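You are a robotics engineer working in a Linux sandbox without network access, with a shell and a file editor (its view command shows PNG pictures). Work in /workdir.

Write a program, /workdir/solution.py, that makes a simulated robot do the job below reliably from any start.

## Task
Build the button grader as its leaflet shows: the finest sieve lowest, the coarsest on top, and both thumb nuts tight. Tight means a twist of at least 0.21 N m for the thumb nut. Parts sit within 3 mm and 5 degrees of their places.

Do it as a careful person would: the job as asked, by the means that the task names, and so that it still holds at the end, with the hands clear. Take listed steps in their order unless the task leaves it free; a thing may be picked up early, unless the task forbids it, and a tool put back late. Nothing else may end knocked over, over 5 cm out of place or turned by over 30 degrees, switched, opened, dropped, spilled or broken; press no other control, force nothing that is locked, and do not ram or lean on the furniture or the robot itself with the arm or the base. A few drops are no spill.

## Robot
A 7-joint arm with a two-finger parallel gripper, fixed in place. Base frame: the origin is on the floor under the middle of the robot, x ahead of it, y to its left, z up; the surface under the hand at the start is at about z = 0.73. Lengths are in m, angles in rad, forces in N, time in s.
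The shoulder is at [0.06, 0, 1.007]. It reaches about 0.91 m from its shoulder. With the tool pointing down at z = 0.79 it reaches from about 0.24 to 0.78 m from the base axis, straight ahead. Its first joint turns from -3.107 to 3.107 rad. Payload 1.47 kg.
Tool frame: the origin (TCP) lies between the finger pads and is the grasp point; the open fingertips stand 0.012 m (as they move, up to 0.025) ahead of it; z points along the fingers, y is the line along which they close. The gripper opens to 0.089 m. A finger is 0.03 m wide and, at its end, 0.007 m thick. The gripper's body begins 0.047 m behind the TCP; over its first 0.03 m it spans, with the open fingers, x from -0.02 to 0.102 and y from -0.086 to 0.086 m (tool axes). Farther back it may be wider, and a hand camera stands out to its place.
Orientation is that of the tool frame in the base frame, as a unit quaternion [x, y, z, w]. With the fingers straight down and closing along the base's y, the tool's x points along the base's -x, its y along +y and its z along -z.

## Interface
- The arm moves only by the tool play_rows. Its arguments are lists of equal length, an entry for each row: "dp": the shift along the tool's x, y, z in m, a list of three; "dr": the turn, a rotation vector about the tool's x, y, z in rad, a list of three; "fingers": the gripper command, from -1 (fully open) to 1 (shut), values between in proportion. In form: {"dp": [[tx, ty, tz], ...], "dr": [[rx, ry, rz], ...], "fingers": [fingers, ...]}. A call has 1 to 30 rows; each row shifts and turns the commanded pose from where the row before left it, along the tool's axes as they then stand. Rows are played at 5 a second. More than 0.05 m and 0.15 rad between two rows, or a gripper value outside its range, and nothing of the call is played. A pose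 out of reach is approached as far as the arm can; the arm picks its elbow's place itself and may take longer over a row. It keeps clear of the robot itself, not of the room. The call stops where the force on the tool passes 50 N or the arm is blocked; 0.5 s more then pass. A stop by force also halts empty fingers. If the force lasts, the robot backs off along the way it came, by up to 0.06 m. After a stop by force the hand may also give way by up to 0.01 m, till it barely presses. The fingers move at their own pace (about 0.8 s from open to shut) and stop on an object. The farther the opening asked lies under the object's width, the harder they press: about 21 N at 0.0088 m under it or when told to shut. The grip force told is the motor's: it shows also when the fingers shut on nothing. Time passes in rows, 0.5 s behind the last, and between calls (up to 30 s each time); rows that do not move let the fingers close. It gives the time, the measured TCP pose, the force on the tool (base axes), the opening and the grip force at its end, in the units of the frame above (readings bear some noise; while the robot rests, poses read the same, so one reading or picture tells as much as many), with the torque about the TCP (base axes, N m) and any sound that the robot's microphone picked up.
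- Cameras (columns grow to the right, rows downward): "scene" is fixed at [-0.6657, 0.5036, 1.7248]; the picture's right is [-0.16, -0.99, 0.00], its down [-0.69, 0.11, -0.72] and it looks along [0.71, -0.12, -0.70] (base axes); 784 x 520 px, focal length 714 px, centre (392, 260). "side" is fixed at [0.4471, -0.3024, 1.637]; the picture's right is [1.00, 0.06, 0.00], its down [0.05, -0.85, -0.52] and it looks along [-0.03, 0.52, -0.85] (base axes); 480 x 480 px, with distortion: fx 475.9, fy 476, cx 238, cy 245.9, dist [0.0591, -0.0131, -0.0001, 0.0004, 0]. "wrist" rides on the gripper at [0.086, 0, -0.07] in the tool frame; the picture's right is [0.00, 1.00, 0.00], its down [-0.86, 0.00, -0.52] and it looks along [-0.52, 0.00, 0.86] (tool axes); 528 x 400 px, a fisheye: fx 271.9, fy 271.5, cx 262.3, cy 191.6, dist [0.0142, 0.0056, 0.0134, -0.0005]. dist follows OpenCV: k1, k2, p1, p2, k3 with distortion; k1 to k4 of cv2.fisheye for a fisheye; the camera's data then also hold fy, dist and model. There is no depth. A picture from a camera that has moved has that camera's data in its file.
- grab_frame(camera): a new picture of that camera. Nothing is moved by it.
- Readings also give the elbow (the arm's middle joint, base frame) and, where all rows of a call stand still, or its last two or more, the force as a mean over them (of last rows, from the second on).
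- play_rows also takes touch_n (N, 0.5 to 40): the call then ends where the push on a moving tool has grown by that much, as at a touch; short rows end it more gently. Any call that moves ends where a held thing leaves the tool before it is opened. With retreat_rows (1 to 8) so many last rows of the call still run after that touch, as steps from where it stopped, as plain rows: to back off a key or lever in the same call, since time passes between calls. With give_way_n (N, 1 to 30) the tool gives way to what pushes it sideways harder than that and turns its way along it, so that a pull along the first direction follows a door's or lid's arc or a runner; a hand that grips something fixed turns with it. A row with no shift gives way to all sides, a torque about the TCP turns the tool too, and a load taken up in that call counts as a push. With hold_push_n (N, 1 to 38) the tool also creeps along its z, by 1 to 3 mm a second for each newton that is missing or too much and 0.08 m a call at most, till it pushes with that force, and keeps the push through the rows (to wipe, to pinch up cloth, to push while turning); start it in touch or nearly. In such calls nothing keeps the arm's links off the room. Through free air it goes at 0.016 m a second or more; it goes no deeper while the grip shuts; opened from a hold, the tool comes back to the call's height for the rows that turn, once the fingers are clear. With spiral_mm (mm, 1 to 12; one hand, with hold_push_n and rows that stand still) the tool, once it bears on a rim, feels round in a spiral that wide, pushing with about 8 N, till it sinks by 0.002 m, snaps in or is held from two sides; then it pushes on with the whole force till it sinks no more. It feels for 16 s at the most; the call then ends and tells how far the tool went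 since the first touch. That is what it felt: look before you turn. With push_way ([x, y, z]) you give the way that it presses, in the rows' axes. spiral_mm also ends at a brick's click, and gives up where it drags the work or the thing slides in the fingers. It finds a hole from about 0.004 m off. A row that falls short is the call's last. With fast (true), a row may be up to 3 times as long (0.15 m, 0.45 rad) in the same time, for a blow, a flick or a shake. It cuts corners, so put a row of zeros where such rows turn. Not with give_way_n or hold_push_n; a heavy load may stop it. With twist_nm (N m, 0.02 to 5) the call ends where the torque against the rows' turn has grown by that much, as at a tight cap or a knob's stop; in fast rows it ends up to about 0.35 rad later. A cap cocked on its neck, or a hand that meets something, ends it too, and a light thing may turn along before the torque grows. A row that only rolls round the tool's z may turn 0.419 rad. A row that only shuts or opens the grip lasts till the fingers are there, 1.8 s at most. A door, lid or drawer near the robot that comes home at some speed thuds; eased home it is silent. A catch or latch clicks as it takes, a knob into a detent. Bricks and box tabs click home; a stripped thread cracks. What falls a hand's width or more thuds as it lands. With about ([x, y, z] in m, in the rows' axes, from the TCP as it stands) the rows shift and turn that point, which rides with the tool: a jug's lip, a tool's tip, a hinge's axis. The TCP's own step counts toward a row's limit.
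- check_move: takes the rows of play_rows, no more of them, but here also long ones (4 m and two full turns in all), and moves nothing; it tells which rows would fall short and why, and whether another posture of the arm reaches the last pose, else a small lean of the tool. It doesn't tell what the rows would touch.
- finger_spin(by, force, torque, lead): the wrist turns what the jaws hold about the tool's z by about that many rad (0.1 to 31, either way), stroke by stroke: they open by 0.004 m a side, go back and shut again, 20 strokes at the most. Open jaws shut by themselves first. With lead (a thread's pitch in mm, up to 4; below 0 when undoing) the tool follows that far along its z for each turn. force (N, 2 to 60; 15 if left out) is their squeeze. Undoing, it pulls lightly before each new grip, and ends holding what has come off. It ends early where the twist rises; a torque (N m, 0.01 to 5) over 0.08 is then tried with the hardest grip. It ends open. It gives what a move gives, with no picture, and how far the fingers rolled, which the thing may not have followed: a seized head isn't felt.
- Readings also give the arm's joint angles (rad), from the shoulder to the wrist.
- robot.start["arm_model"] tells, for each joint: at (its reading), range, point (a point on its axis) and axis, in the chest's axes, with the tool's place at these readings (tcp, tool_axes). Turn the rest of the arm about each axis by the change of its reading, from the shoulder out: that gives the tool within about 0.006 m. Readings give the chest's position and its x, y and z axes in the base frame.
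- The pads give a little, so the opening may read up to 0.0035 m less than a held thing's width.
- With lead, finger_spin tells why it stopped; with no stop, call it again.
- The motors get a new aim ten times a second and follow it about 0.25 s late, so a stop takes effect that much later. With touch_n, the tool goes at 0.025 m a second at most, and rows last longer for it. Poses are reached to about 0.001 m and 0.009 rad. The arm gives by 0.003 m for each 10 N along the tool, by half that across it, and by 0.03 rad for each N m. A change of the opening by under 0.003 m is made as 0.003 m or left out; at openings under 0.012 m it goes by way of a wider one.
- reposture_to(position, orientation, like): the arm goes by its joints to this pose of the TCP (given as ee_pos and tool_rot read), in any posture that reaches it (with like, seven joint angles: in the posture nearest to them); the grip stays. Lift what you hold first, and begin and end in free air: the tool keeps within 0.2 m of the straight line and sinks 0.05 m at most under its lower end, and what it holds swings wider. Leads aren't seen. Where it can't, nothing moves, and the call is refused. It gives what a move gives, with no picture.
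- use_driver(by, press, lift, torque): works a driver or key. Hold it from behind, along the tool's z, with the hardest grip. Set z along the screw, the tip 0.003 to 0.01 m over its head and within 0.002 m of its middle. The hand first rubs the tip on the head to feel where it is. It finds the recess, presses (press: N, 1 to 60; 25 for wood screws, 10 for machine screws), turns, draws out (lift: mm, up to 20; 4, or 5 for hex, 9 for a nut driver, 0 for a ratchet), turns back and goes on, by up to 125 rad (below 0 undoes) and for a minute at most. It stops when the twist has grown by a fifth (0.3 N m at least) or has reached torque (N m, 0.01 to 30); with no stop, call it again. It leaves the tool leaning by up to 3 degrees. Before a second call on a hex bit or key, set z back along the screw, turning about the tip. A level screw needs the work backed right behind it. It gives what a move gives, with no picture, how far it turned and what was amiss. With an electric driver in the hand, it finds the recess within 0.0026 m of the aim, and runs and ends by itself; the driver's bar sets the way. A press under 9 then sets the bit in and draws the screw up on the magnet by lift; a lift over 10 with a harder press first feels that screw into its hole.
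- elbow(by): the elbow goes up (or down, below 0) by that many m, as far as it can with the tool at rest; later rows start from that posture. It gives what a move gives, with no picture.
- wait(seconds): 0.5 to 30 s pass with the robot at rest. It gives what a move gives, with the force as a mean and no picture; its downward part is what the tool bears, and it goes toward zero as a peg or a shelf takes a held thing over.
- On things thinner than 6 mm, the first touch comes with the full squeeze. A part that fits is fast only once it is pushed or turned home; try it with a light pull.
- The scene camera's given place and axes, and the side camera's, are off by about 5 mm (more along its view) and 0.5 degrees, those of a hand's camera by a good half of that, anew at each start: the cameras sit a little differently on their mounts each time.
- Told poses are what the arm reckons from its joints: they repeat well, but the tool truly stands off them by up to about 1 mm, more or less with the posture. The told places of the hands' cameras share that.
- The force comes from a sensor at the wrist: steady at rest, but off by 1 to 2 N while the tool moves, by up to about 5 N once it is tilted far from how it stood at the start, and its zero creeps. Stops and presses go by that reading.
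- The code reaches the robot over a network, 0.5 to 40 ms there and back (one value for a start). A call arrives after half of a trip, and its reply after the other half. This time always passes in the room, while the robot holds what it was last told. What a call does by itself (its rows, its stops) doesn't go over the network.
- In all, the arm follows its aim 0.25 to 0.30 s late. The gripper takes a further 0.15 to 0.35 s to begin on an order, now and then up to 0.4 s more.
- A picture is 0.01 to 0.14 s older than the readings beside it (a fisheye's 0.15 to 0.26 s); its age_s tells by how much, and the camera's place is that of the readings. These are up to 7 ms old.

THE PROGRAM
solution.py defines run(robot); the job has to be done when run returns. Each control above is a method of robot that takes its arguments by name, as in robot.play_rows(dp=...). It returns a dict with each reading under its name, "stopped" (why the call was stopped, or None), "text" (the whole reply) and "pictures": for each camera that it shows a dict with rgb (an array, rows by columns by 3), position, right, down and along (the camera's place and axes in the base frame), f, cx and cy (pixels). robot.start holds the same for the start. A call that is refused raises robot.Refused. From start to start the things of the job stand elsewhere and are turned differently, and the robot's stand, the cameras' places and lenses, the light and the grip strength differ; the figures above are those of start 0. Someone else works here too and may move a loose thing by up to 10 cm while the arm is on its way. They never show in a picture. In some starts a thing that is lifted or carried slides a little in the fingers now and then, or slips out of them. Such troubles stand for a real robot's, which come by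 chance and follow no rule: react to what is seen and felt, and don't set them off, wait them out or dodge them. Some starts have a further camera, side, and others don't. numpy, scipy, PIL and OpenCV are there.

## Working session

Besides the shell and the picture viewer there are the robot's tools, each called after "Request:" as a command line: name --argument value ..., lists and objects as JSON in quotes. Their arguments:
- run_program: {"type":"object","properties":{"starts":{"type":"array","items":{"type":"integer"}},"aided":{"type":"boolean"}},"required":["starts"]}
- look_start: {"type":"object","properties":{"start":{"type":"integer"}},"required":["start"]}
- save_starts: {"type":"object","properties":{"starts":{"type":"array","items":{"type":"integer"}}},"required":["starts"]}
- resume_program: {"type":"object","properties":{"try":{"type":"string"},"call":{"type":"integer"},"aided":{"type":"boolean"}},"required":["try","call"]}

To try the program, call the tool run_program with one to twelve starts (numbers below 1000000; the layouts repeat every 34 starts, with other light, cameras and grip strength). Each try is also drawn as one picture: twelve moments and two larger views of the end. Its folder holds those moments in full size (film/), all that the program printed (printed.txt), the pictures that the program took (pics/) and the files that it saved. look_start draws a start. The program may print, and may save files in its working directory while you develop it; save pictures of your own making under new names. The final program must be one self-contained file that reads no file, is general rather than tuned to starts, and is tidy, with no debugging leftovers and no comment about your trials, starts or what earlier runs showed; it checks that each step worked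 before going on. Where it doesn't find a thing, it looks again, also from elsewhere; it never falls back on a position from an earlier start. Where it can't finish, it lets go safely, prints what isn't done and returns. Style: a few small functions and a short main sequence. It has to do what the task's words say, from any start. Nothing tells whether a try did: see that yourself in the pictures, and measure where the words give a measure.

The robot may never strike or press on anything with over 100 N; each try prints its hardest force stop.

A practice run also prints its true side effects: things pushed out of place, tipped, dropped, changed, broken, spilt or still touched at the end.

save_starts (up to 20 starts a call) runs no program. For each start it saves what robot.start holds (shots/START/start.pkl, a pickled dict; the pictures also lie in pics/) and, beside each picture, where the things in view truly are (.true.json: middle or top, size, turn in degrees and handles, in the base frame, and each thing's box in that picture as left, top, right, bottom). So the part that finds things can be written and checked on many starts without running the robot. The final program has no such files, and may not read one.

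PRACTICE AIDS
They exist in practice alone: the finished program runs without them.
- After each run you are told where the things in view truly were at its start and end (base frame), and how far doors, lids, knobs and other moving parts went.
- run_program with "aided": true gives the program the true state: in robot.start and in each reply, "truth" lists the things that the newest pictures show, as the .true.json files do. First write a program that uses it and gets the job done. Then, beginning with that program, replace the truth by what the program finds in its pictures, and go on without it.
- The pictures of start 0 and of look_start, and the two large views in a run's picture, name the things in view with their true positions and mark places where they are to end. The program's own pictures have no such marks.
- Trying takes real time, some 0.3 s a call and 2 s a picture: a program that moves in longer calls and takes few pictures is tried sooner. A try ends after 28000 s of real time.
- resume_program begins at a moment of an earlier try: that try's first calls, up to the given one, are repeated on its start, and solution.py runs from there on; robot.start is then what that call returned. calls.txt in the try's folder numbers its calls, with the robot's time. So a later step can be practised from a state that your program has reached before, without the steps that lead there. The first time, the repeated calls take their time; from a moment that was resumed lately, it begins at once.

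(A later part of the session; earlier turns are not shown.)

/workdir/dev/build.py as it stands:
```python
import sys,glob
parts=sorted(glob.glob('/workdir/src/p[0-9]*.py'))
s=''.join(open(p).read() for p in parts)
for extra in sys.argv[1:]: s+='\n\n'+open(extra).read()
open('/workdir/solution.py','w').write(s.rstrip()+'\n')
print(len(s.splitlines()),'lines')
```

Request:
resume_program --try "051_start243" --call 481 --aided true

```text
start 243: the program ran to its end; ended at 1277 s after 24 calls; force stops 0; side effects: none; picture: runs/082_start243/film.png
truly, at the start (base frame, m): catch pan middle [0.576, -0.396, 0.753], turned 15.0 degrees; blue sieve middle [0.35, 0.12, 0.753], turned 82.0 degrees; green sieve middle [0.525, -0.235, 0.753], turned -90.0 degrees; yellow sieve middle [0.525, 0.27, 0.753], turned -90.0 degrees; orange sieve middle [0.364, -0.244, 0.753], turned -170.0 degrees; red sieve middle [0.525, 0.135, 0.753], turned -90.0 degrees; sieve cover middle [0.38, 0.27, 0.753], turned -90.0 degrees; clamp bar middle [0.345, -0.05, 0.758], turned -90.0 degrees; spacer collar middle [0.377, -0.455, 0.747], turned -150.0 degrees; spacer collar middle [0.469, -0.493, 0.738], turned -154.0 degrees; thumb nut middle [0.31, -0.457, 0.749], turned 92.0 degrees; thumb nut middle [0.427, -0.393, 0.749], turned -175.0 degrees; grader base middle [0.5, -0.05, 0.846], turned -90.0 degrees; grader board middle [0.45, -0.05, 0.74], turned -90.0 degrees
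truly, at the end (base frame, m): catch pan middle [0.501, -0.05, 0.769], turned -32.0 degrees; blue sieve middle [0.501, -0.05, 0.79], turned -90.0 degrees; green sieve middle [0.501, -0.051, 0.811], turned -89.0 degrees; yellow sieve middle [0.501, -0.05, 0.832], turned -91.0 degrees; orange sieve middle [0.501, -0.05, 0.853], turned -90.0 degrees; red sieve middle [0.501, -0.05, 0.874], turned -89.0 degrees; sieve cover middle [0.501, -0.051, 0.895], turned -135.0 degrees; clamp bar middle [0.501, -0.05, 0.917], turned -90.0 degrees; spacer collar middle [0.5, -0.124, 0.932], turned -108.0 degrees; spacer collar middle [0.5, 0.024, 0.932], turned -76.0 degrees; thumb nut middle [0.5, -0.124, 0.95], turned 116.0 degrees; thumb nut middle [0.5, 0.024, 0.95], turned -157.0 degrees; grader base middle [0.5, -0.05, 0.846], turned -90.0 degrees; grader board middle [0.45, -0.05, 0.74], turned -90.0 degrees; button grader leaflet middle [0.779, -0.029, 0.863], turned -74.0 degrees
lean [ 0.7 -0.6  0. ] base [501.2 -49.1 739. ] cover [500.6 -49.8 895. ] 13
lean [ 1.1 -0.5  0. ] base [501.3 -48.9 739. ] cover [500.7 -50.  895. ] 19
lean [ 1.6 -0.4  0. ] base [501.3 -48.8 739. ] cover [500.9 -50.4 895. ] 20
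placed 12 calls 24 pics 6 cpu 9 t 1277.0
```

```bash
cd /workdir/dev; python build.py; wc -l /workdir/solution.py; grep -n "print(" /workdir/solution.py; grep -n -i "truth\|debug\|open(\|imwrite\|pickle" /workdir/solution.py
```

```text
1347 lines
1347 /workdir/solution.py
831:            print(f"{trouble}; looking again")
926:                print(f"{part.name}: {trouble}; looking again")
1215:                print(f"{part.name}: holds {twist:.2f} N m")
1293:            print(f"{part.name}: {trouble}")
1342:            print(f"{part.name}: in place")
1344:        print("The grader is built.")
1346:        print(f"Stopped, as {reason}. Not done:", ", ".join(part.name for part in bench.parts if not part.placed) or "a straight stack")
```

```bash
cd /workdir; cat solution.py | sed -n 1,700p
```

```text
"""Builds the button grader: pan, sieves from fine to coarse, cover, clamp bar, collars and thumb nuts.

Things are found by matching their outlines to pictures of the wrist camera. Poses are 4 x 4 matrices in the base frame.
"""
import contextlib
import itertools

import cv2
import numpy as np
from numpy.linalg import inv, norm
from scipy.spatial.transform import Rotation

X, Y, Z = np.eye(3)
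MM, DEG = 0.001, np.pi / 180
ALONE = np.eye(4)
TABLE = 0.730
RANDOM = np.random.default_rng(0)


# ---------------------------------------------------------------- geometry

def pose(place=(0, 0, 0), turn=(0, 0, 0)):
    """One pose or many, from places and rotation vectors."""
    place, turn = np.broadcast_arrays(np.asarray(place, float), np.asarray(turn, float))
    frame = np.tile(np.eye(4), place.shape[:-1] + (1, 1))
    frame[..., :3, 3] = place
    frame[..., :3, :3] = Rotation.from_rotvec(turn.reshape(-1, 3).copy()).as_matrix().reshape(place.shape + (3,))
    return frame


def spin(angle, axis=Z):
    return pose(turn=np.multiply.outer(angle, axis))


def nudge(steps):
    return pose(steps[..., :3], steps[..., 3:6])


def at(frame):
    return frame[..., :3, 3]


def moved(frame, points):
    return points @ np.swapaxes(frame[..., :3, :3], -1, -2) + frame[..., None, :3, 3]


def grid(*axes):
    return np.stack(np.meshgrid(*axes, indexing="ij"), -1).reshape(-1, len(axes))


def wrap(angle):
    return (angle + np.pi) % (2 * np.pi) - np.pi


def ramp(value, zero, one):
    return np.clip((value - zero) / (one - zero), 0, 1)


class Shape:
    """A rigid body of tubes (bore, radius, bottom, top, x) and boxes (half length, half width, bottom, top), in mm."""

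    def __init__(self, tubes=(), boxes=()):
        self.tubes, self.boxes = np.reshape(tubes, (-1, 5)) * MM, np.reshape(boxes, (-1, 4)) * MM
        lines = []
        for bore, radius, bottom, top, x in self.tubes:
            for r, z in itertools.product([bore, radius] if bore else [radius], [bottom, top]):
                angle = np.linspace(0, 2 * np.pi, int(np.clip(r / MM * 2, 12, 40)) + 1)
                r /= np.cos(angle[1] / 2)
                lines.append(np.stack([x + r * np.cos(angle), r * np.sin(angle), z + 0 * angle], 1))
        for length, width, bottom, top in self.boxes:
            for a, b in itertools.combinations(grid([-length, length], [-width, width], [bottom, top]), 2):
                if np.count_nonzero(a != b) == 1:
                    lines.append(np.linspace(a, b, int(np.clip(norm(a - b) / (8 * MM), 2, 24)) + 1))
        self.points = np.vstack([(line[1:] + line[:-1]) / 2 for line in lines])
        self.steps = np.vstack([line[1:] - line[:-1] for line in lines])
        flanks = []
        for _, radius, bottom, top, x in self.tubes:
            count = int(np.clip((top - bottom) / (4 * MM), 1, 12))
            step = (top - bottom) / count
            flanks += [(x, side * radius, bottom + (k + 0.5) * step, step) for k in range(count) for side in (-1, 1)]
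        self.flanks = np.reshape(flanks, (-1, 4))
        self.size, self.dots = norm(self.points, axis=1).max(), np.pad(self.points, [(0, 0), (0, 1)])

    def outline(self, eyes):
        """For each eye: points on the creases and the silhouette, the edge's piece at each, and which are in sight."""
        x, radius, z, step = self.flanks.T
        dx, dy = eyes[:, :1] - x, eyes[:, 1:2]
        angle = np.arctan2(dy, dx) + np.arccos(np.clip(radius / np.hypot(dx, dy), -1, 1))
        flank = np.stack([x + radius * np.cos(angle), radius * np.sin(angle), z + 0 * angle], -1)
        points = np.concatenate([np.broadcast_to(self.points, (len(eyes),) + self.points.shape), flank], 1)
        steps = np.vstack([self.steps, np.outer(step, Z)])
        return points, steps, ~self.blocks(points, eyes[:, None])

    def blocks(self, points, eyes, skin=0.15 * MM):
        """Whether the body stands between the points and the eyes."""
        px, py, pz = np.moveaxis(points, -1, 0).astype(np.float32)
        dx, dy, dz = np.moveaxis(eyes - points + 1e-9, -1, 0).astype(np.float32)

        def span(start, way, low, high):
            a, b = (float(low + skin) - start) / way, (float(high - skin) - start) / way
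            return np.maximum(np.minimum(a, b), 0), np.maximum(a, b)

        blocked = np.zeros(dx.shape, bool)
        for bore, radius, bottom, top, x in self.tubes.tolist():
            first, last = span(pz, dz, bottom, top)
            nearest = np.clip(-((px - x) * dx + py * dy) / (dx * dx + dy * dy), first, last)
            entry, leaving, least = ((px - x + t * dx) ** 2 + (py + t * dy) ** 2 for t in (first, last, nearest))
            blocked |= (last > first) & (least < (radius - skin) ** 2) & (np.maximum(entry, leaving) > (bore + skin) ** 2)
        for length, width, bottom, top in self.boxes:
            first, last = zip(span(px, dx, -length, length), span(py, dy, -width, width), span(pz, dz, bottom, top))
            blocked |= np.min(last, 0) > np.max(first, 0)
        return blocked

    def distance(self, points):
        """From the body, with its bores filled, to the points; below zero inside."""
        x, y, z = np.moveaxis(points, -1, 0)
        solids = [(np.hypot(x - middle, y) - radius, bottom, top) for _, radius, bottom, top, middle in self.tubes]
        solids += [(np.maximum(abs(x) - length, abs(y) - width), bottom, top) for length, width, bottom, top in self.boxes]
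        gaps = [(aside, np.maximum(bottom - z, z - top)) for aside, bottom, top in solids]
        return np.min([np.where((a > 0) & (b > 0), np.hypot(a, b), np.maximum(a, b)) for a, b in gaps], 0)


# Origins: the middle of each loose part, the middle of the base's and the board's underside, the middle of the leaflet's foot.
POST = 74
RING = [(47.7, 50, -7, 14, 0), (41.6, 47.2, -14, -6, 0)]
SIEVE = Shape(RING)
PAN = Shape(RING + [(0, 46, -13, -12, 0)])
COVER = Shape([(0, 50, -7, -3.7, 0), (0, 47.2, -14, -7, 0), (0, 15.5, -3.7, 13.6, 0)])
BAR = Shape([(0, 4.4, 6.9, 7, x) for x in (-POST, POST)], [(90, 13, -7, 7)])
COLLAR = Shape([(4.6, 11, -8, 8, 0)])
NUT = Shape([(0, 14.6, -4.3, 9.2, 0), (4.4, 7.5, -10, -4.3, 0)])
BASE = Shape([(48, 53, 13.3, 20.3, 0)] + [(0, 7.5, 13.3, 171, x) for x in (-POST, POST)]
             + [(0, 4, 171, 214, x) for x in (-POST, POST)], [(95, 62.5, 0, 13.3)])
BOARD = Shape(boxes=[(420, 160, 0, 9)])
LEAFLET = Shape(boxes=[(210, 1, 6, 306)])
REST = Shape(boxes=[(7, 22, -19, -7)])


def fingertip(opening):
    """How far the fingertips stand ahead of the TCP."""
    return np.interp(opening, [0, 0.018, 0.031, 0.044, 0.067, 0.089], [0.024, 0.025, 0.0245, 0.0234, 0.0192, 0.012])


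# ---------------------------------------------------------------- vision

HUES = {"red": (2, 11, 0.4), "orange": (25, 8, 0.55), "yellow": (46, 8, 0.55), "green": (132, 22, 0.35),
        "blue": (220, 22, 0.35), "brass": (62, 34, 0.58)}  # hue, its range, least saturation


def sample(image, uv):
    flat = uv.reshape(-1, uv.shape[-2], 2).astype(np.float32)
    return cv2.remap(image, flat, None, cv2.INTER_LINEAR).reshape(uv.shape[:-1] + image.shape[2:])


class Picture:
    """A picture of the wrist camera. All share one correction of the camera's told place and one white balance."""

    correction = np.eye(4)
    balance = np.ones(3, np.float32)

    def __init__(self, data, hand, opening):
        self.lens, self.hand, self.fields = data, hand, {}
        self.rgb = cv2.GaussianBlur(data["rgb"].astype(np.float32), (0, 0), 0.6)
        axes = Rotation.from_matrix(np.column_stack([data["right"], data["down"], data["along"]]))
        self.told = pose(data["position"], axes.as_rotvec())
        free = np.zeros(self.rgb.shape[:2], np.uint8)
        cv2.circle(free, (round(data["cx"]), round(data["cy"])), 295, 1, -1)
        free[345:] = 0
        for side, (thick, near, far) in itertools.product((-1, 1), [(7, 0, 20), (13, 17, 50), (60, 48, 90)]):
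            corners = grid([-15, 15], [0, thick], [-far, -near]) * MM + [0, opening / 2, fingertip(opening)]
            uv = self.project(moved(hand, corners * [1, side, 1]))
            cv2.fillConvexPoly(free, cv2.convexHull(uv.round().astype(np.int32)), 0)
        self.free = cv2.erode(free, np.ones((7, 7)), borderValue=0).astype(np.float32)

    @property
    def camera(self):
        return self.told @ Picture.correction

    def project(self, points, frame=np.eye(4), camera=None):
        x, y, z = np.moveaxis(moved(inv(self.camera if camera is None else camera) @ frame, points), -1, 0)
        aside = np.hypot(x, y) + 1e-9
        angle = np.minimum(np.arctan2(aside, z), 1.5)
        scale = angle * np.polyval([*self.lens["dist"][::-1], 1], angle * angle) / aside
        return np.stack([self.lens["f"] * scale * x + self.lens["cx"], self.lens["fy"] * scale * y + self.lens["cy"]], -1)

    def tint(self, colour):
        """How well each pixel fits the colour, from 0 to 1."""
        if colour not in self.fields:
            rgb = self.rgb * Picture.balance
            hue, saturation, value = np.moveaxis(cv2.cvtColor(rgb, cv2.COLOR_RGB2HSV), -1, 0)
            usual = float(np.median(rgb.min(2)[self.free > 0]))
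            if colour in HUES:
                middle, spread, least = HUES[colour]
                fit = ramp(abs((hue - middle + 180) % 360 - 180), spread + 4, spread - 2) * ramp(saturation, least - 0.08, least + 0.08)
            elif colour == "white":
                fit = ramp(rgb.min(2) / usual, 1.0, 1.8) * ramp(saturation, 0.32, 0.22)
            else:
                fit = ramp(value / usual, 0.95, 0.7) * ramp(saturation, 0.4, 0.25)
            self.fields[colour] = (fit * self.free).astype(np.float32)
        return self.fields[colour]

    def edges(self, colour, blur):
        """The edges' normals as vectors of twice their angle, blurred; with a hue, only edges beside that hue."""
        if (colour, blur) not in self.fields:
            if blur:
                field = cv2.GaussianBlur(self.edges(colour, 0), (0, 0), blur) * (2.5 * blur)
            else:
                gx, gy = (cv2.Sobel(self.rgb, -1, *order) / 8 for order in [(1, 0), (0, 1)])
                strength = np.sqrt((gx * gx + gy * gy).mean(2)) + 1e-3
                thin = cv2.Canny((gx * 8).astype(np.int16), (gy * 8).astype(np.int16), 8, 14, L2gradient=True) > 0
                weight = thin * self.free / (strength * (strength + 0.03 * float(np.median(self.rgb))))
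                if colour in HUES:
                    weight *= cv2.dilate(self.tint(colour), np.ones((7, 7)))
                field = np.dstack([(gx * gx - gy * gy).mean(2), 2 * (gx * gy).mean(2)]) * weight[..., None]
            self.fields[colour, blur] = field
        return self.fields[colour, blur]

    def trace(self, shape, poses, screens=()):
        """The shape's outline at each pose: its points, their pixels and normals, and the length in sight at each."""
        points, steps, seen = shape.outline(moved(inv(poses), at(self.camera)[None])[:, 0])
        uv = self.project(points, poses)
        along = self.project(points + 0.1 * steps, poses) - uv
        length = norm(along, axis=-1) + 1e-9
        middle = at(poses).mean(0)
        sight = np.linspace(at(self.camera), middle, 30)
        cone = np.linspace(5 * MM, 5 * MM + shape.size + norm(at(poses) - middle, axis=1).max(), 30)
        for screen, place in screens:
            if (screen.distance(moved(inv(place), sight)) < cone).any():
                seen &= ~screen.blocks(moved(inv(place) @ poses, points), at(inv(place) @ self.camera))
        return points, uv, along[..., ::-1] * [1, -1] / length[..., None], 10 * length * seen * (sample(self.free, uv) > 0.5)


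def support(shape, colour, poses, pictures, blur=1.0, screens=()):
    """For each pose: the length of outline that lies on edges in the pictures, and the length in sight."""
    found = length = 0
    for picture in pictures:
        _, uv, normal, piece = picture.trace(shape, poses, screens)
        field, nx, ny = sample(picture.edges(colour, blur), uv), normal[..., 0], normal[..., 1]
        found = found + (piece * np.minimum(field[..., 0] * (nx * nx - ny * ny) + field[..., 1] * 2 * nx * ny, 1)).sum(1)
        length = length + piece.sum(1)
    return found, length


def search(shape, colour, guesses, spread, pictures, screens=(), rounds=14, coarse=4.0, offset=ALONE):
    """The place that explains the most edges, with the shape at the offset on it. Ever fewer guesses are varied ever less."""
    def scores(places, blur):
        found, length = support(shape, colour, places @ offset, pictures, blur, screens)
        return found - 0.2 * length

    places = np.array(guesses)
    if len(places) > 300:
        score = np.concatenate([scores(batch, coarse) for batch in np.array_split(places, len(places) // 300)])
        places = places[np.argsort(-score)[:150]]
    for done in np.linspace(0, 1, rounds):
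        blur = float(max(1, 2 ** round(np.log2(coarse) * (1 - 1.3 * done))))
        steps = RANDOM.normal(size=(len(places), max(200 // len(places), 6), 6)) * spread * 0.08 ** done
        steps[:, 0] = 0
        trials = places[:, None] @ nudge(steps * RANDOM.uniform(0.3, 1, steps.shape[:2] + (1,)))
        score = scores(trials.reshape(-1, 4, 4), blur).reshape(len(places), -1)
        kept = np.argsort(-score.max(1))[:max(2, int(len(places) * 0.8))]
        places = trials[kept, score.argmax(1)[kept]]
    return places[0]


def edge_offsets(picture, uv, normal, reach):
    """How far along each normal the nearest clear edge lies, and how far that is to be trusted."""
    along = np.arange(-reach - 1, reach + 1.1, 0.25)
    profile = sample(picture.rgb, uv[:, None] + normal[:, None] * along[:, None])
    slope = norm(profile[:, 6:] - profile[:, :-6], axis=2)
    before, middle, after, along = slope[:, :-2], slope[:, 1:-1], slope[:, 2:], along[4:-4]
    peaks = middle * (middle >= before) * (middle > after)
    best = np.arange(len(uv)), np.argmax(peaks * np.exp(-2 * (along / reach) ** 2), 1)
    shift = 0.125 * (before - after)[best] / np.minimum((before - 2 * middle + after)[best], -1e-6)
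    return along[best[1]] + shift, peaks[best] ** 2 / (peaks[best] ** 2 + 30 ** 2)


def polish(bodies, place, spread, pictures, screens=(), reach=2.0, calibrate=False):
    """Least squares of the outlines' distances to edges. The bodies are (shape, pose on the place) and move as one."""
    spread = np.r_[spread, np.repeat([4 * MM, 0.7 * DEG], 3) * calibrate]
    free = np.flatnonzero(spread)
    change, correction = np.zeros(12), Picture.correction
    for _ in range(6):
        tries = change + np.vstack([np.zeros(12), 1e-3 * np.diag(spread)[free]])
        places, corrections = place @ nudge(tries), correction @ nudge(tries[:, 6:])
        Picture.correction = corrections[0]
        matrix, pull = np.eye(len(free)), -change[free] / spread[free]
        for picture, (shape, offset) in itertools.product(pictures, bodies):
            others = [*screens, *((other, places[0] @ where) for other, where in bodies if where is not offset)]
< truncated lines 289-421 >
...s) - 0.247 * way - SHOULDER
    stretch, out = np.hypot((wrist * way).sum(-1), norm(np.cross(wrist, way), axis=-1) - 0.076), norm(wrist[..., :2], axis=-1)
    forearm = np.arccos(np.clip((0.0346 + stretch ** 2) / (0.702 * stretch), -1, 1)) - np.arctan2(wrist[..., 2], out - 0.076) + 0.22
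    bend = np.arctan2(-way[..., 2], (way * wrist)[..., :2].sum(-1) / out) - forearm
    return (stretch < 0.638) & (stretch > 0.175) & (bend > 0.22) & (abs(attitude(hands)[1]) < 2.7)


def between(start, end, step):
    """Poses after start, up to end; the hand turns the way that its last joint can."""
    (lean, roll), places = attitude(np.array([start, end])), at(np.array([start, end]))
    yaw = roll + bearing(places) - np.pi
    if abs(wrap(yaw[1] - yaw[0])) < 0.3:
        yaw[1] = yaw[0] + wrap(yaw[1] - yaw[0])
    count = int(max(norm(places[1] - places[0]) / step, (abs(yaw[1] - yaw[0]) + norm(lean[1] - lean[0])) / 0.14)) + 1
    place, lean, yaw = (np.linspace(*ends, count + 1)[1:] for ends in (places, lean, yaw))
    return pose(place, lean) @ tool(yaw)


def hand_spheres(opening):
    """Spheres (x, y, z, radius) in the tool frame that stand for the fingers, the gripper, the camera and the wrist."""
    tip, half = fingertip(opening) / MM, opening / 2 / MM
    side = [(x, half + y, tip - z, 0) for x in (-15, -7.5, 0, 7.5, 15) for y, z in [(0, 0), (7, 0), (13, 8), (0, 17), (13, 19), (13, 30)]]
    side += [(x, half + 10, tip - 50, 9) for x in (-9, 9)] + [(x, y, -50, 3) for x in (-17, 27) for y in (8, 25, 42)]
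    side += [(0, half + 21, tip - 60, 10), (0, 42 + 0.7 * half, -46 - 0.3 * half, 13), (0, 45 + 0.5 * half, -75, 15),
             (5, 11, -70, 25), (5, 30, -70, 25), (0, 20, -100, 32), (-45, 8, -97, 17), (92, 6, -83, 19)]
    middle = [(0, 0, z, 44) for z in (-140, -180, -220, -260)] + [(-42, 0, -122, 26), (68, 0, -102, 11), (50, 0, -114, 11)]
    return np.vstack([side, np.multiply(side, [1, -1, 1, 1]), middle]) * MM


class Arm:
    def __init__(self, robot):
        self.robot, self.state = robot, robot.start
        self.aim, self.fingers = self.hand, -1.0

    @property
    def hand(self):
        return pose(self.state["ee_pos"], Rotation.from_quat(self.state["tool_rot"]).as_rotvec())

    @property
    def opening(self):
        return self.state["width"]

    def call(self, control, **arguments):
        try:
            return getattr(self.robot, control)(**arguments)
        except self.robot.Refused as refusal:
            raise Trouble(f"the robot refused a move ({refusal})") from refusal

    def rows(self, poses):
        steps = inv([self.aim, *poses[:-1]]) @ poses
        turns = Rotation.from_matrix(steps[:, :3, :3]).as_rotvec()
        return {"dp": at(steps).tolist(), "dr": turns.tolist(), "fingers": [self.fingers] * len(poses)}

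    def can_follow(self, poses):
        few = poses[np.unique(np.linspace(0, len(poses) - 1, 30).round().astype(int))]
        return not self.call("check_move", **self.rows(few)).get("would fall short")

    def play(self, poses, **options):
        """Follows the poses; tells whether it came to the last one."""
        for first in range(0, len(poses), 30):
            batch = np.array(poses[first:first + 30])
            self.state, self.aim = self.call("play_rows", **self.rows(batch), **options), batch[-1]
            miss = norm(at(self.hand) - at(self.aim))
            if self.state["stopped"] or miss > 1.8 * MM:
                self.aim = self.hand
            if self.state["stopped"] or miss > 8 * MM:
                return False
        return True

    def move(self, goal, step=0.03, **options):
        return self.play([*between(self.aim, goal, step), goal], **options)

    def ease(self, goal):
        """A slow move that must not meet anything."""
        if not self.move(goal, 0.005, touch_n=6):
            raise Trouble(self.state["stopped"] or "the arm fell short")

    def trim(self, goal):
        """Small moves till the hand reads as at the goal."""
        self.ease(goal)
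        for _ in range(3):
            if norm((at(self.hand) - at(goal))[:2]) > 0.5 * MM:
                self.aim = self.hand
                self.ease(goal)

    def press(self, force, rows, wiggle=0.0, **options):
        """Creeps straight down till the hand pushes with the force; with wiggle, it circles out that far and back."""
        share = np.linspace(0, 1, rows)
        steps = np.cos(np.outer(share, [20, 20, 45]) - [0, np.pi / 2, 0]) * np.interp(share, [0, 0.8, 1], [0, wiggle, 0])[:, None]
        poses = [sidestep(self.aim, step * [1, 1, 0.25]) for step in steps]
        self.play(poses, hold_push_n=force, push_way=(-Z @ self.aim[:3, :3]).tolist(), **options)
        self.aim = self.hand

    def rub(self):
        """What pushes the hand sideways, along x and y and round the vertical (as a force at the studs)."""
        return np.r_[self.state["ft_force"][:2], self.state["moment"][2] / (POST * MM)]

    def peck(self, depth, calm):
        """Lifts a part that has caught on a stud, shifts it at random and away from what rubs, and lowers it again by touch."""
        self.play([sidestep(lifted(self.aim, 2 * MM), RANDOM.normal(size=3) * [0.4, 0.4, 0.25] * MM)] * 3)
        self.play([sidestep(self.hand, np.clip((self.rub() - calm) / 4, -0.7, 0.7) * MM)] * 2)
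        self.move(lifted(self.aim, -depth - 2 * MM), 0.003, touch_n=3)

    def grip(self, opening):
        self.fingers = float(np.clip(1 - opening / 0.0444, -1, 1))
        self.play([self.aim] * 3)

    def right_elbow(self):
        """Long moves let the elbow drift sideways; this brings it back up, by steps that hardly move the hand."""
        for _ in range(3):
            joints = np.array(self.state["joint angles"])
            if joints[5] < 0:  # a wrist that has flipped over swings wide on its way back
                self.move(lifted(self.aim, 1.15 - self.aim[2, 3]))
                joints = np.array([bearing(at(self.aim)), 0, 0, 1.8, 0, 1.4, 0])
            elif abs(joints[2]) > 0.4:
                joints[:5:2] += ([bearing(at(self.aim)), 0, 0] - joints[:5:2]) * min(1, 0.8 / abs(joints[2]))
            else:
                return
            with contextlib.suppress(Trouble):
                self.state = self.call("reposture_to", position=self.state["ee_pos"], orientation=self.state["tool_rot"], like=joints.tolist())
                self.aim = self.hand

    def spin(self, **options):
        self.state = self.call("finger_spin", **options)
        self.aim, self.fingers = self.hand, 1 - self.opening / 0.0444

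    def twists(self, turn, count):
        """Rolls the hand step by step; gives the twist on it after each step."""
        readings = []
        for _ in range(count):
            self.play([self.aim @ spin(turn)])
            readings.append(self.state["moment"][2])
        return readings

    def picture(self):
        return Picture(self.call("grab_frame", camera="wrist")["pictures"]["wrist"], self.hand, self.opening)


# ---------------------------------------------------------------- the things on the table

class Thing:
    """Its seat is its place in the finished grader, in the base's axes, and it meets the grader a way (entry) above that."""

    def __init__(self, name, shape, colour=None, seat=(0, 0, 0), entry=0):
        self.name, self.shape, self.colour = name, shape, colour
        self.seat, self.entry = pose(np.multiply(seat, MM)), entry * MM
        self.pose, self.placed, self.not_at = None, False, []
        self.tries = self.misses = 0  # goes at it so far, and grasps that have failed in a row
        self.keyed = self.label_seen = False  # a keyed part's label is to face the front

    def hope(self, place):
        """A place counts for less each time that the thing has turned out not to be there."""
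        return 3.0 ** -sum(norm(place - wrong) < 0.025 for wrong in self.not_at)


def leaflet_parts():
    """The parts in the leaflet's order; the sieves go from the 10 mm mesh to the 25 mm mesh."""
    sieves = enumerate(["blue", "green", "yellow", "orange", "red"])
    return [Thing("catch pan", PAN, "white", (0, 0, 30), 7),
            *(Thing(colour + " sieve", SIEVE, colour, (0, 0, 51 + 21 * k), 7) for k, colour in sieves),
            Thing("cover", COVER, "black", (0, 0, 156), 7),
            Thing("clamp bar", BAR, None, (0, 0, 178), 43),
            *(Thing(side + " collar", COLLAR, "white", (x, 0, 193), 29) for side, x in [("right", POST), ("left", -POST)]),
            *(Thing(side + " thumb nut", NUT, "brass", (x, 0, 211), 13) for side, x in [("right", POST), ("left", -POST)])]


class Bench:
    """The arm, where the things are known to be, and what the hand holds."""

    def __init__(self, robot):
        self.arm, self.parts = Arm(robot), leaflet_parts()
        self.base, self.board, self.leaflet = Thing("base", BASE), Thing("board", BOARD), Thing("leaflet", LEAFLET)
        self.rests = [Thing("rest", REST), Thing("rest", REST)]  # the bar waits on them
        self.held = self.grip = None  # the held part, and the hand's pose in that part's axes

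    def things(self, but=()):
        everything = [self.base, self.board, self.leaflet, *self.rests, *self.parts]
        return [thing for thing in everything if thing.pose is not None and thing is not self.held and thing not in but]

    def screens(self, but=()):
        """What may hide a thing from the camera."""
        screens = [(thing.shape, thing.pose) for thing in self.things([self.board, *self.rests, *but])]
        return screens + [(self.held.shape, self.arm.hand @ inv(self.grip))] if self.held and self.held not in but else screens

    def clearance(self, frames, spheres, but=()):
        """For each frame: the least gap from its spheres to the table, the things and the bounds of the work space."""
        points = moved(frames, spheres[:, :3])
        gaps = np.minimum(points[..., 2] - TABLE, 1.45 - points[..., 2])
        if self.board.pose is not None:
            gaps = np.minimum(gaps, 0.63 - abs(moved(inv(self.board.pose), points)[..., 0]))
        for thing in self.things(but):
            near = norm(points - at(thing.pose), axis=-1) < thing.shape.size + 0.07
            gaps[near] = np.minimum(gaps[near], thing.shape.distance(moved(inv(thing.pose), points[near])))
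        return (gaps - spheres[:, 3]).min(-1)

    def room(self, points, but=()):
        """How far each point is from the nearest thing that stands on the board or the table."""
        return np.min([thing.shape.distance(moved(inv(thing.pose), points)) for thing in self.things([self.board, *but])], 0)

    def wrist_room(self, hands):
        """For each pose of the hand: the least gap that the wrist and the forearm leave to the things."""
        return self.room(moved(hands, WRIST)).min(-1) - 0.048

    def reaches(self, hands):
        return reachable(hands) & (self.wrist_room(hands) > 6 * MM)

    def load(self):
        """The spheres of the hand and of what it holds."""
        spheres = hand_spheres(self.arm.opening)
        if self.held:
            spheres = np.vstack([spheres, np.pad(moved(inv(self.grip), self.held.shape.points[::2]), [(0, 0), (0, 1)])])
        return spheres

    def ground(self, place):
        on_board = self.board.shape.distance(moved(inv(self.board.pose), (place * [1, 1, 0] + Z * TABLE)[None]))[0] < 1e-4
        return TABLE + on_board * BOARD.boxes[0, 3]


def routes(bench, start, goal):
    """Corners of ways to the goal: up, across to a via point, up or down there, across and down. Low and short ways first."""
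    front = at(bench.base.pose @ pose([0, -0.13, 0]))
    inward = [SHOULDER + (at(end) - SHOULDER) * 0.8 for end in (start, goal)]
    found = []
    for height, via, turned in itertools.product(np.arange(0.8, 1.13, 0.025), [at(goal), at(start), front, *inward], [goal, start]):
        first, second = (max(end[2, 3], height) for end in (start, goal))
        corners = np.array([start, start, turned, turned, goal, goal])
        corners[2:4, :2, 3], corners[1:5, 2, 3] = via[:2], [first, first, second, second]
        legs = norm(np.diff(at(corners), axis=0), axis=1)
        found.append((legs @ (1 + 8 * (corners[1:, 2, 3] - TABLE) * bool(bench.held)) + 0.01 * height, corners))
    return [corners for _, corners in sorted(found, key=lambda entry: entry[0])]


def plan_way(bench, goal, checks=6):
    """The rows of a free way to the goal, or None."""
    arm, spheres, tried = bench.arm, bench.load(), set()
    margin = min(9 * MM, *(bench.clearance(np.array([arm.aim, goal]), spheres) - MM))
    wrist_margin = min(3 * MM, bench.wrist_room(arm.aim) - MM)
    for corners in routes(bench, arm.aim, goal):
        key = corners.round(4).tobytes()
        if key in tried or not reachable(corners[2:]).all():
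            continue
        tried.add(key)
        legs = [(a, b) for a, b in zip(corners, corners[1:]) if not np.allclose(a, b)] or [(goal, goal)]
        level = [between(a, b, 0.012) for a, b in legs if not np.allclose(a[:2], b[:2])]
        if all((bench.clearance(leg, spheres) > 10 * MM).all() for leg in level):
            rows = np.vstack([[*between(a, b, 0.035), b] for a, b in legs])
            if (bench.clearance(rows, spheres) > margin).all() and (bench.wrist_room(rows) > wrist_margin).all():
                if arm.can_follow(rows):
                    return rows
                checks -= 1
                if not checks:
                    break
    return None


def travel(bench, goals, **options):
    """Goes to one of the first goals that has a free way; tells which."""
    if not bench.held and bench.clearance(bench.arm.aim[None], bench.load())[0] > 45 * MM:
        bench.arm.right_elbow()
    for number in [k for k in (0, 1, 2, 3, 4, 5, 6, 9, 13, 20, 30, 45, 70) if k < len(goals)]:
        rows = plan_way(bench, goals[number])
        if rows is not None:
            if not bench.arm.play(rows, **options):
                raise Trouble(bench.arm.state["stopped"] or "the arm fell short")
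            return number
    raise Trouble("no free way")


def look(bench, target, offset):
    """A picture of the target, from as near to the offset as the hand can get."""
    count = 4000
    eyes = target + offset + RANDOM.normal(size=(count, 3)) * RANDOM.uniform(0, 0.1, (count, 1))
    lean = RANDOM.uniform(-35, 25, count) * DEG
    hands = tool(RANDOM.uniform(-np.pi, np.pi, count), lean, eyes) @ pose(-CAMERA)
    x, y, z = (moved(inv(hands), target[None])[:, 0] - CAMERA).T
    cost = norm(eyes - target - offset, axis=1) / 0.02 + abs(attitude(hands)[1] - attitude(bench.arm.aim)[1]) / 2 + abs(lean)
    good = np.flatnonzero(reachable(hands) & (abs(np.arctan2(-x, z) - 20 * DEG) < 9 * DEG) & (abs(y / z) < 0.5) & (z > 0.13))
    good = good[(bench.clearance(hands[good], bench.load()) > 20 * MM) & (bench.wrist_room(hands[good]) > 20 * MM)]
    travel(bench, hands[good[np.argsort(cost[good])]])
    return bench.arm.picture()
```

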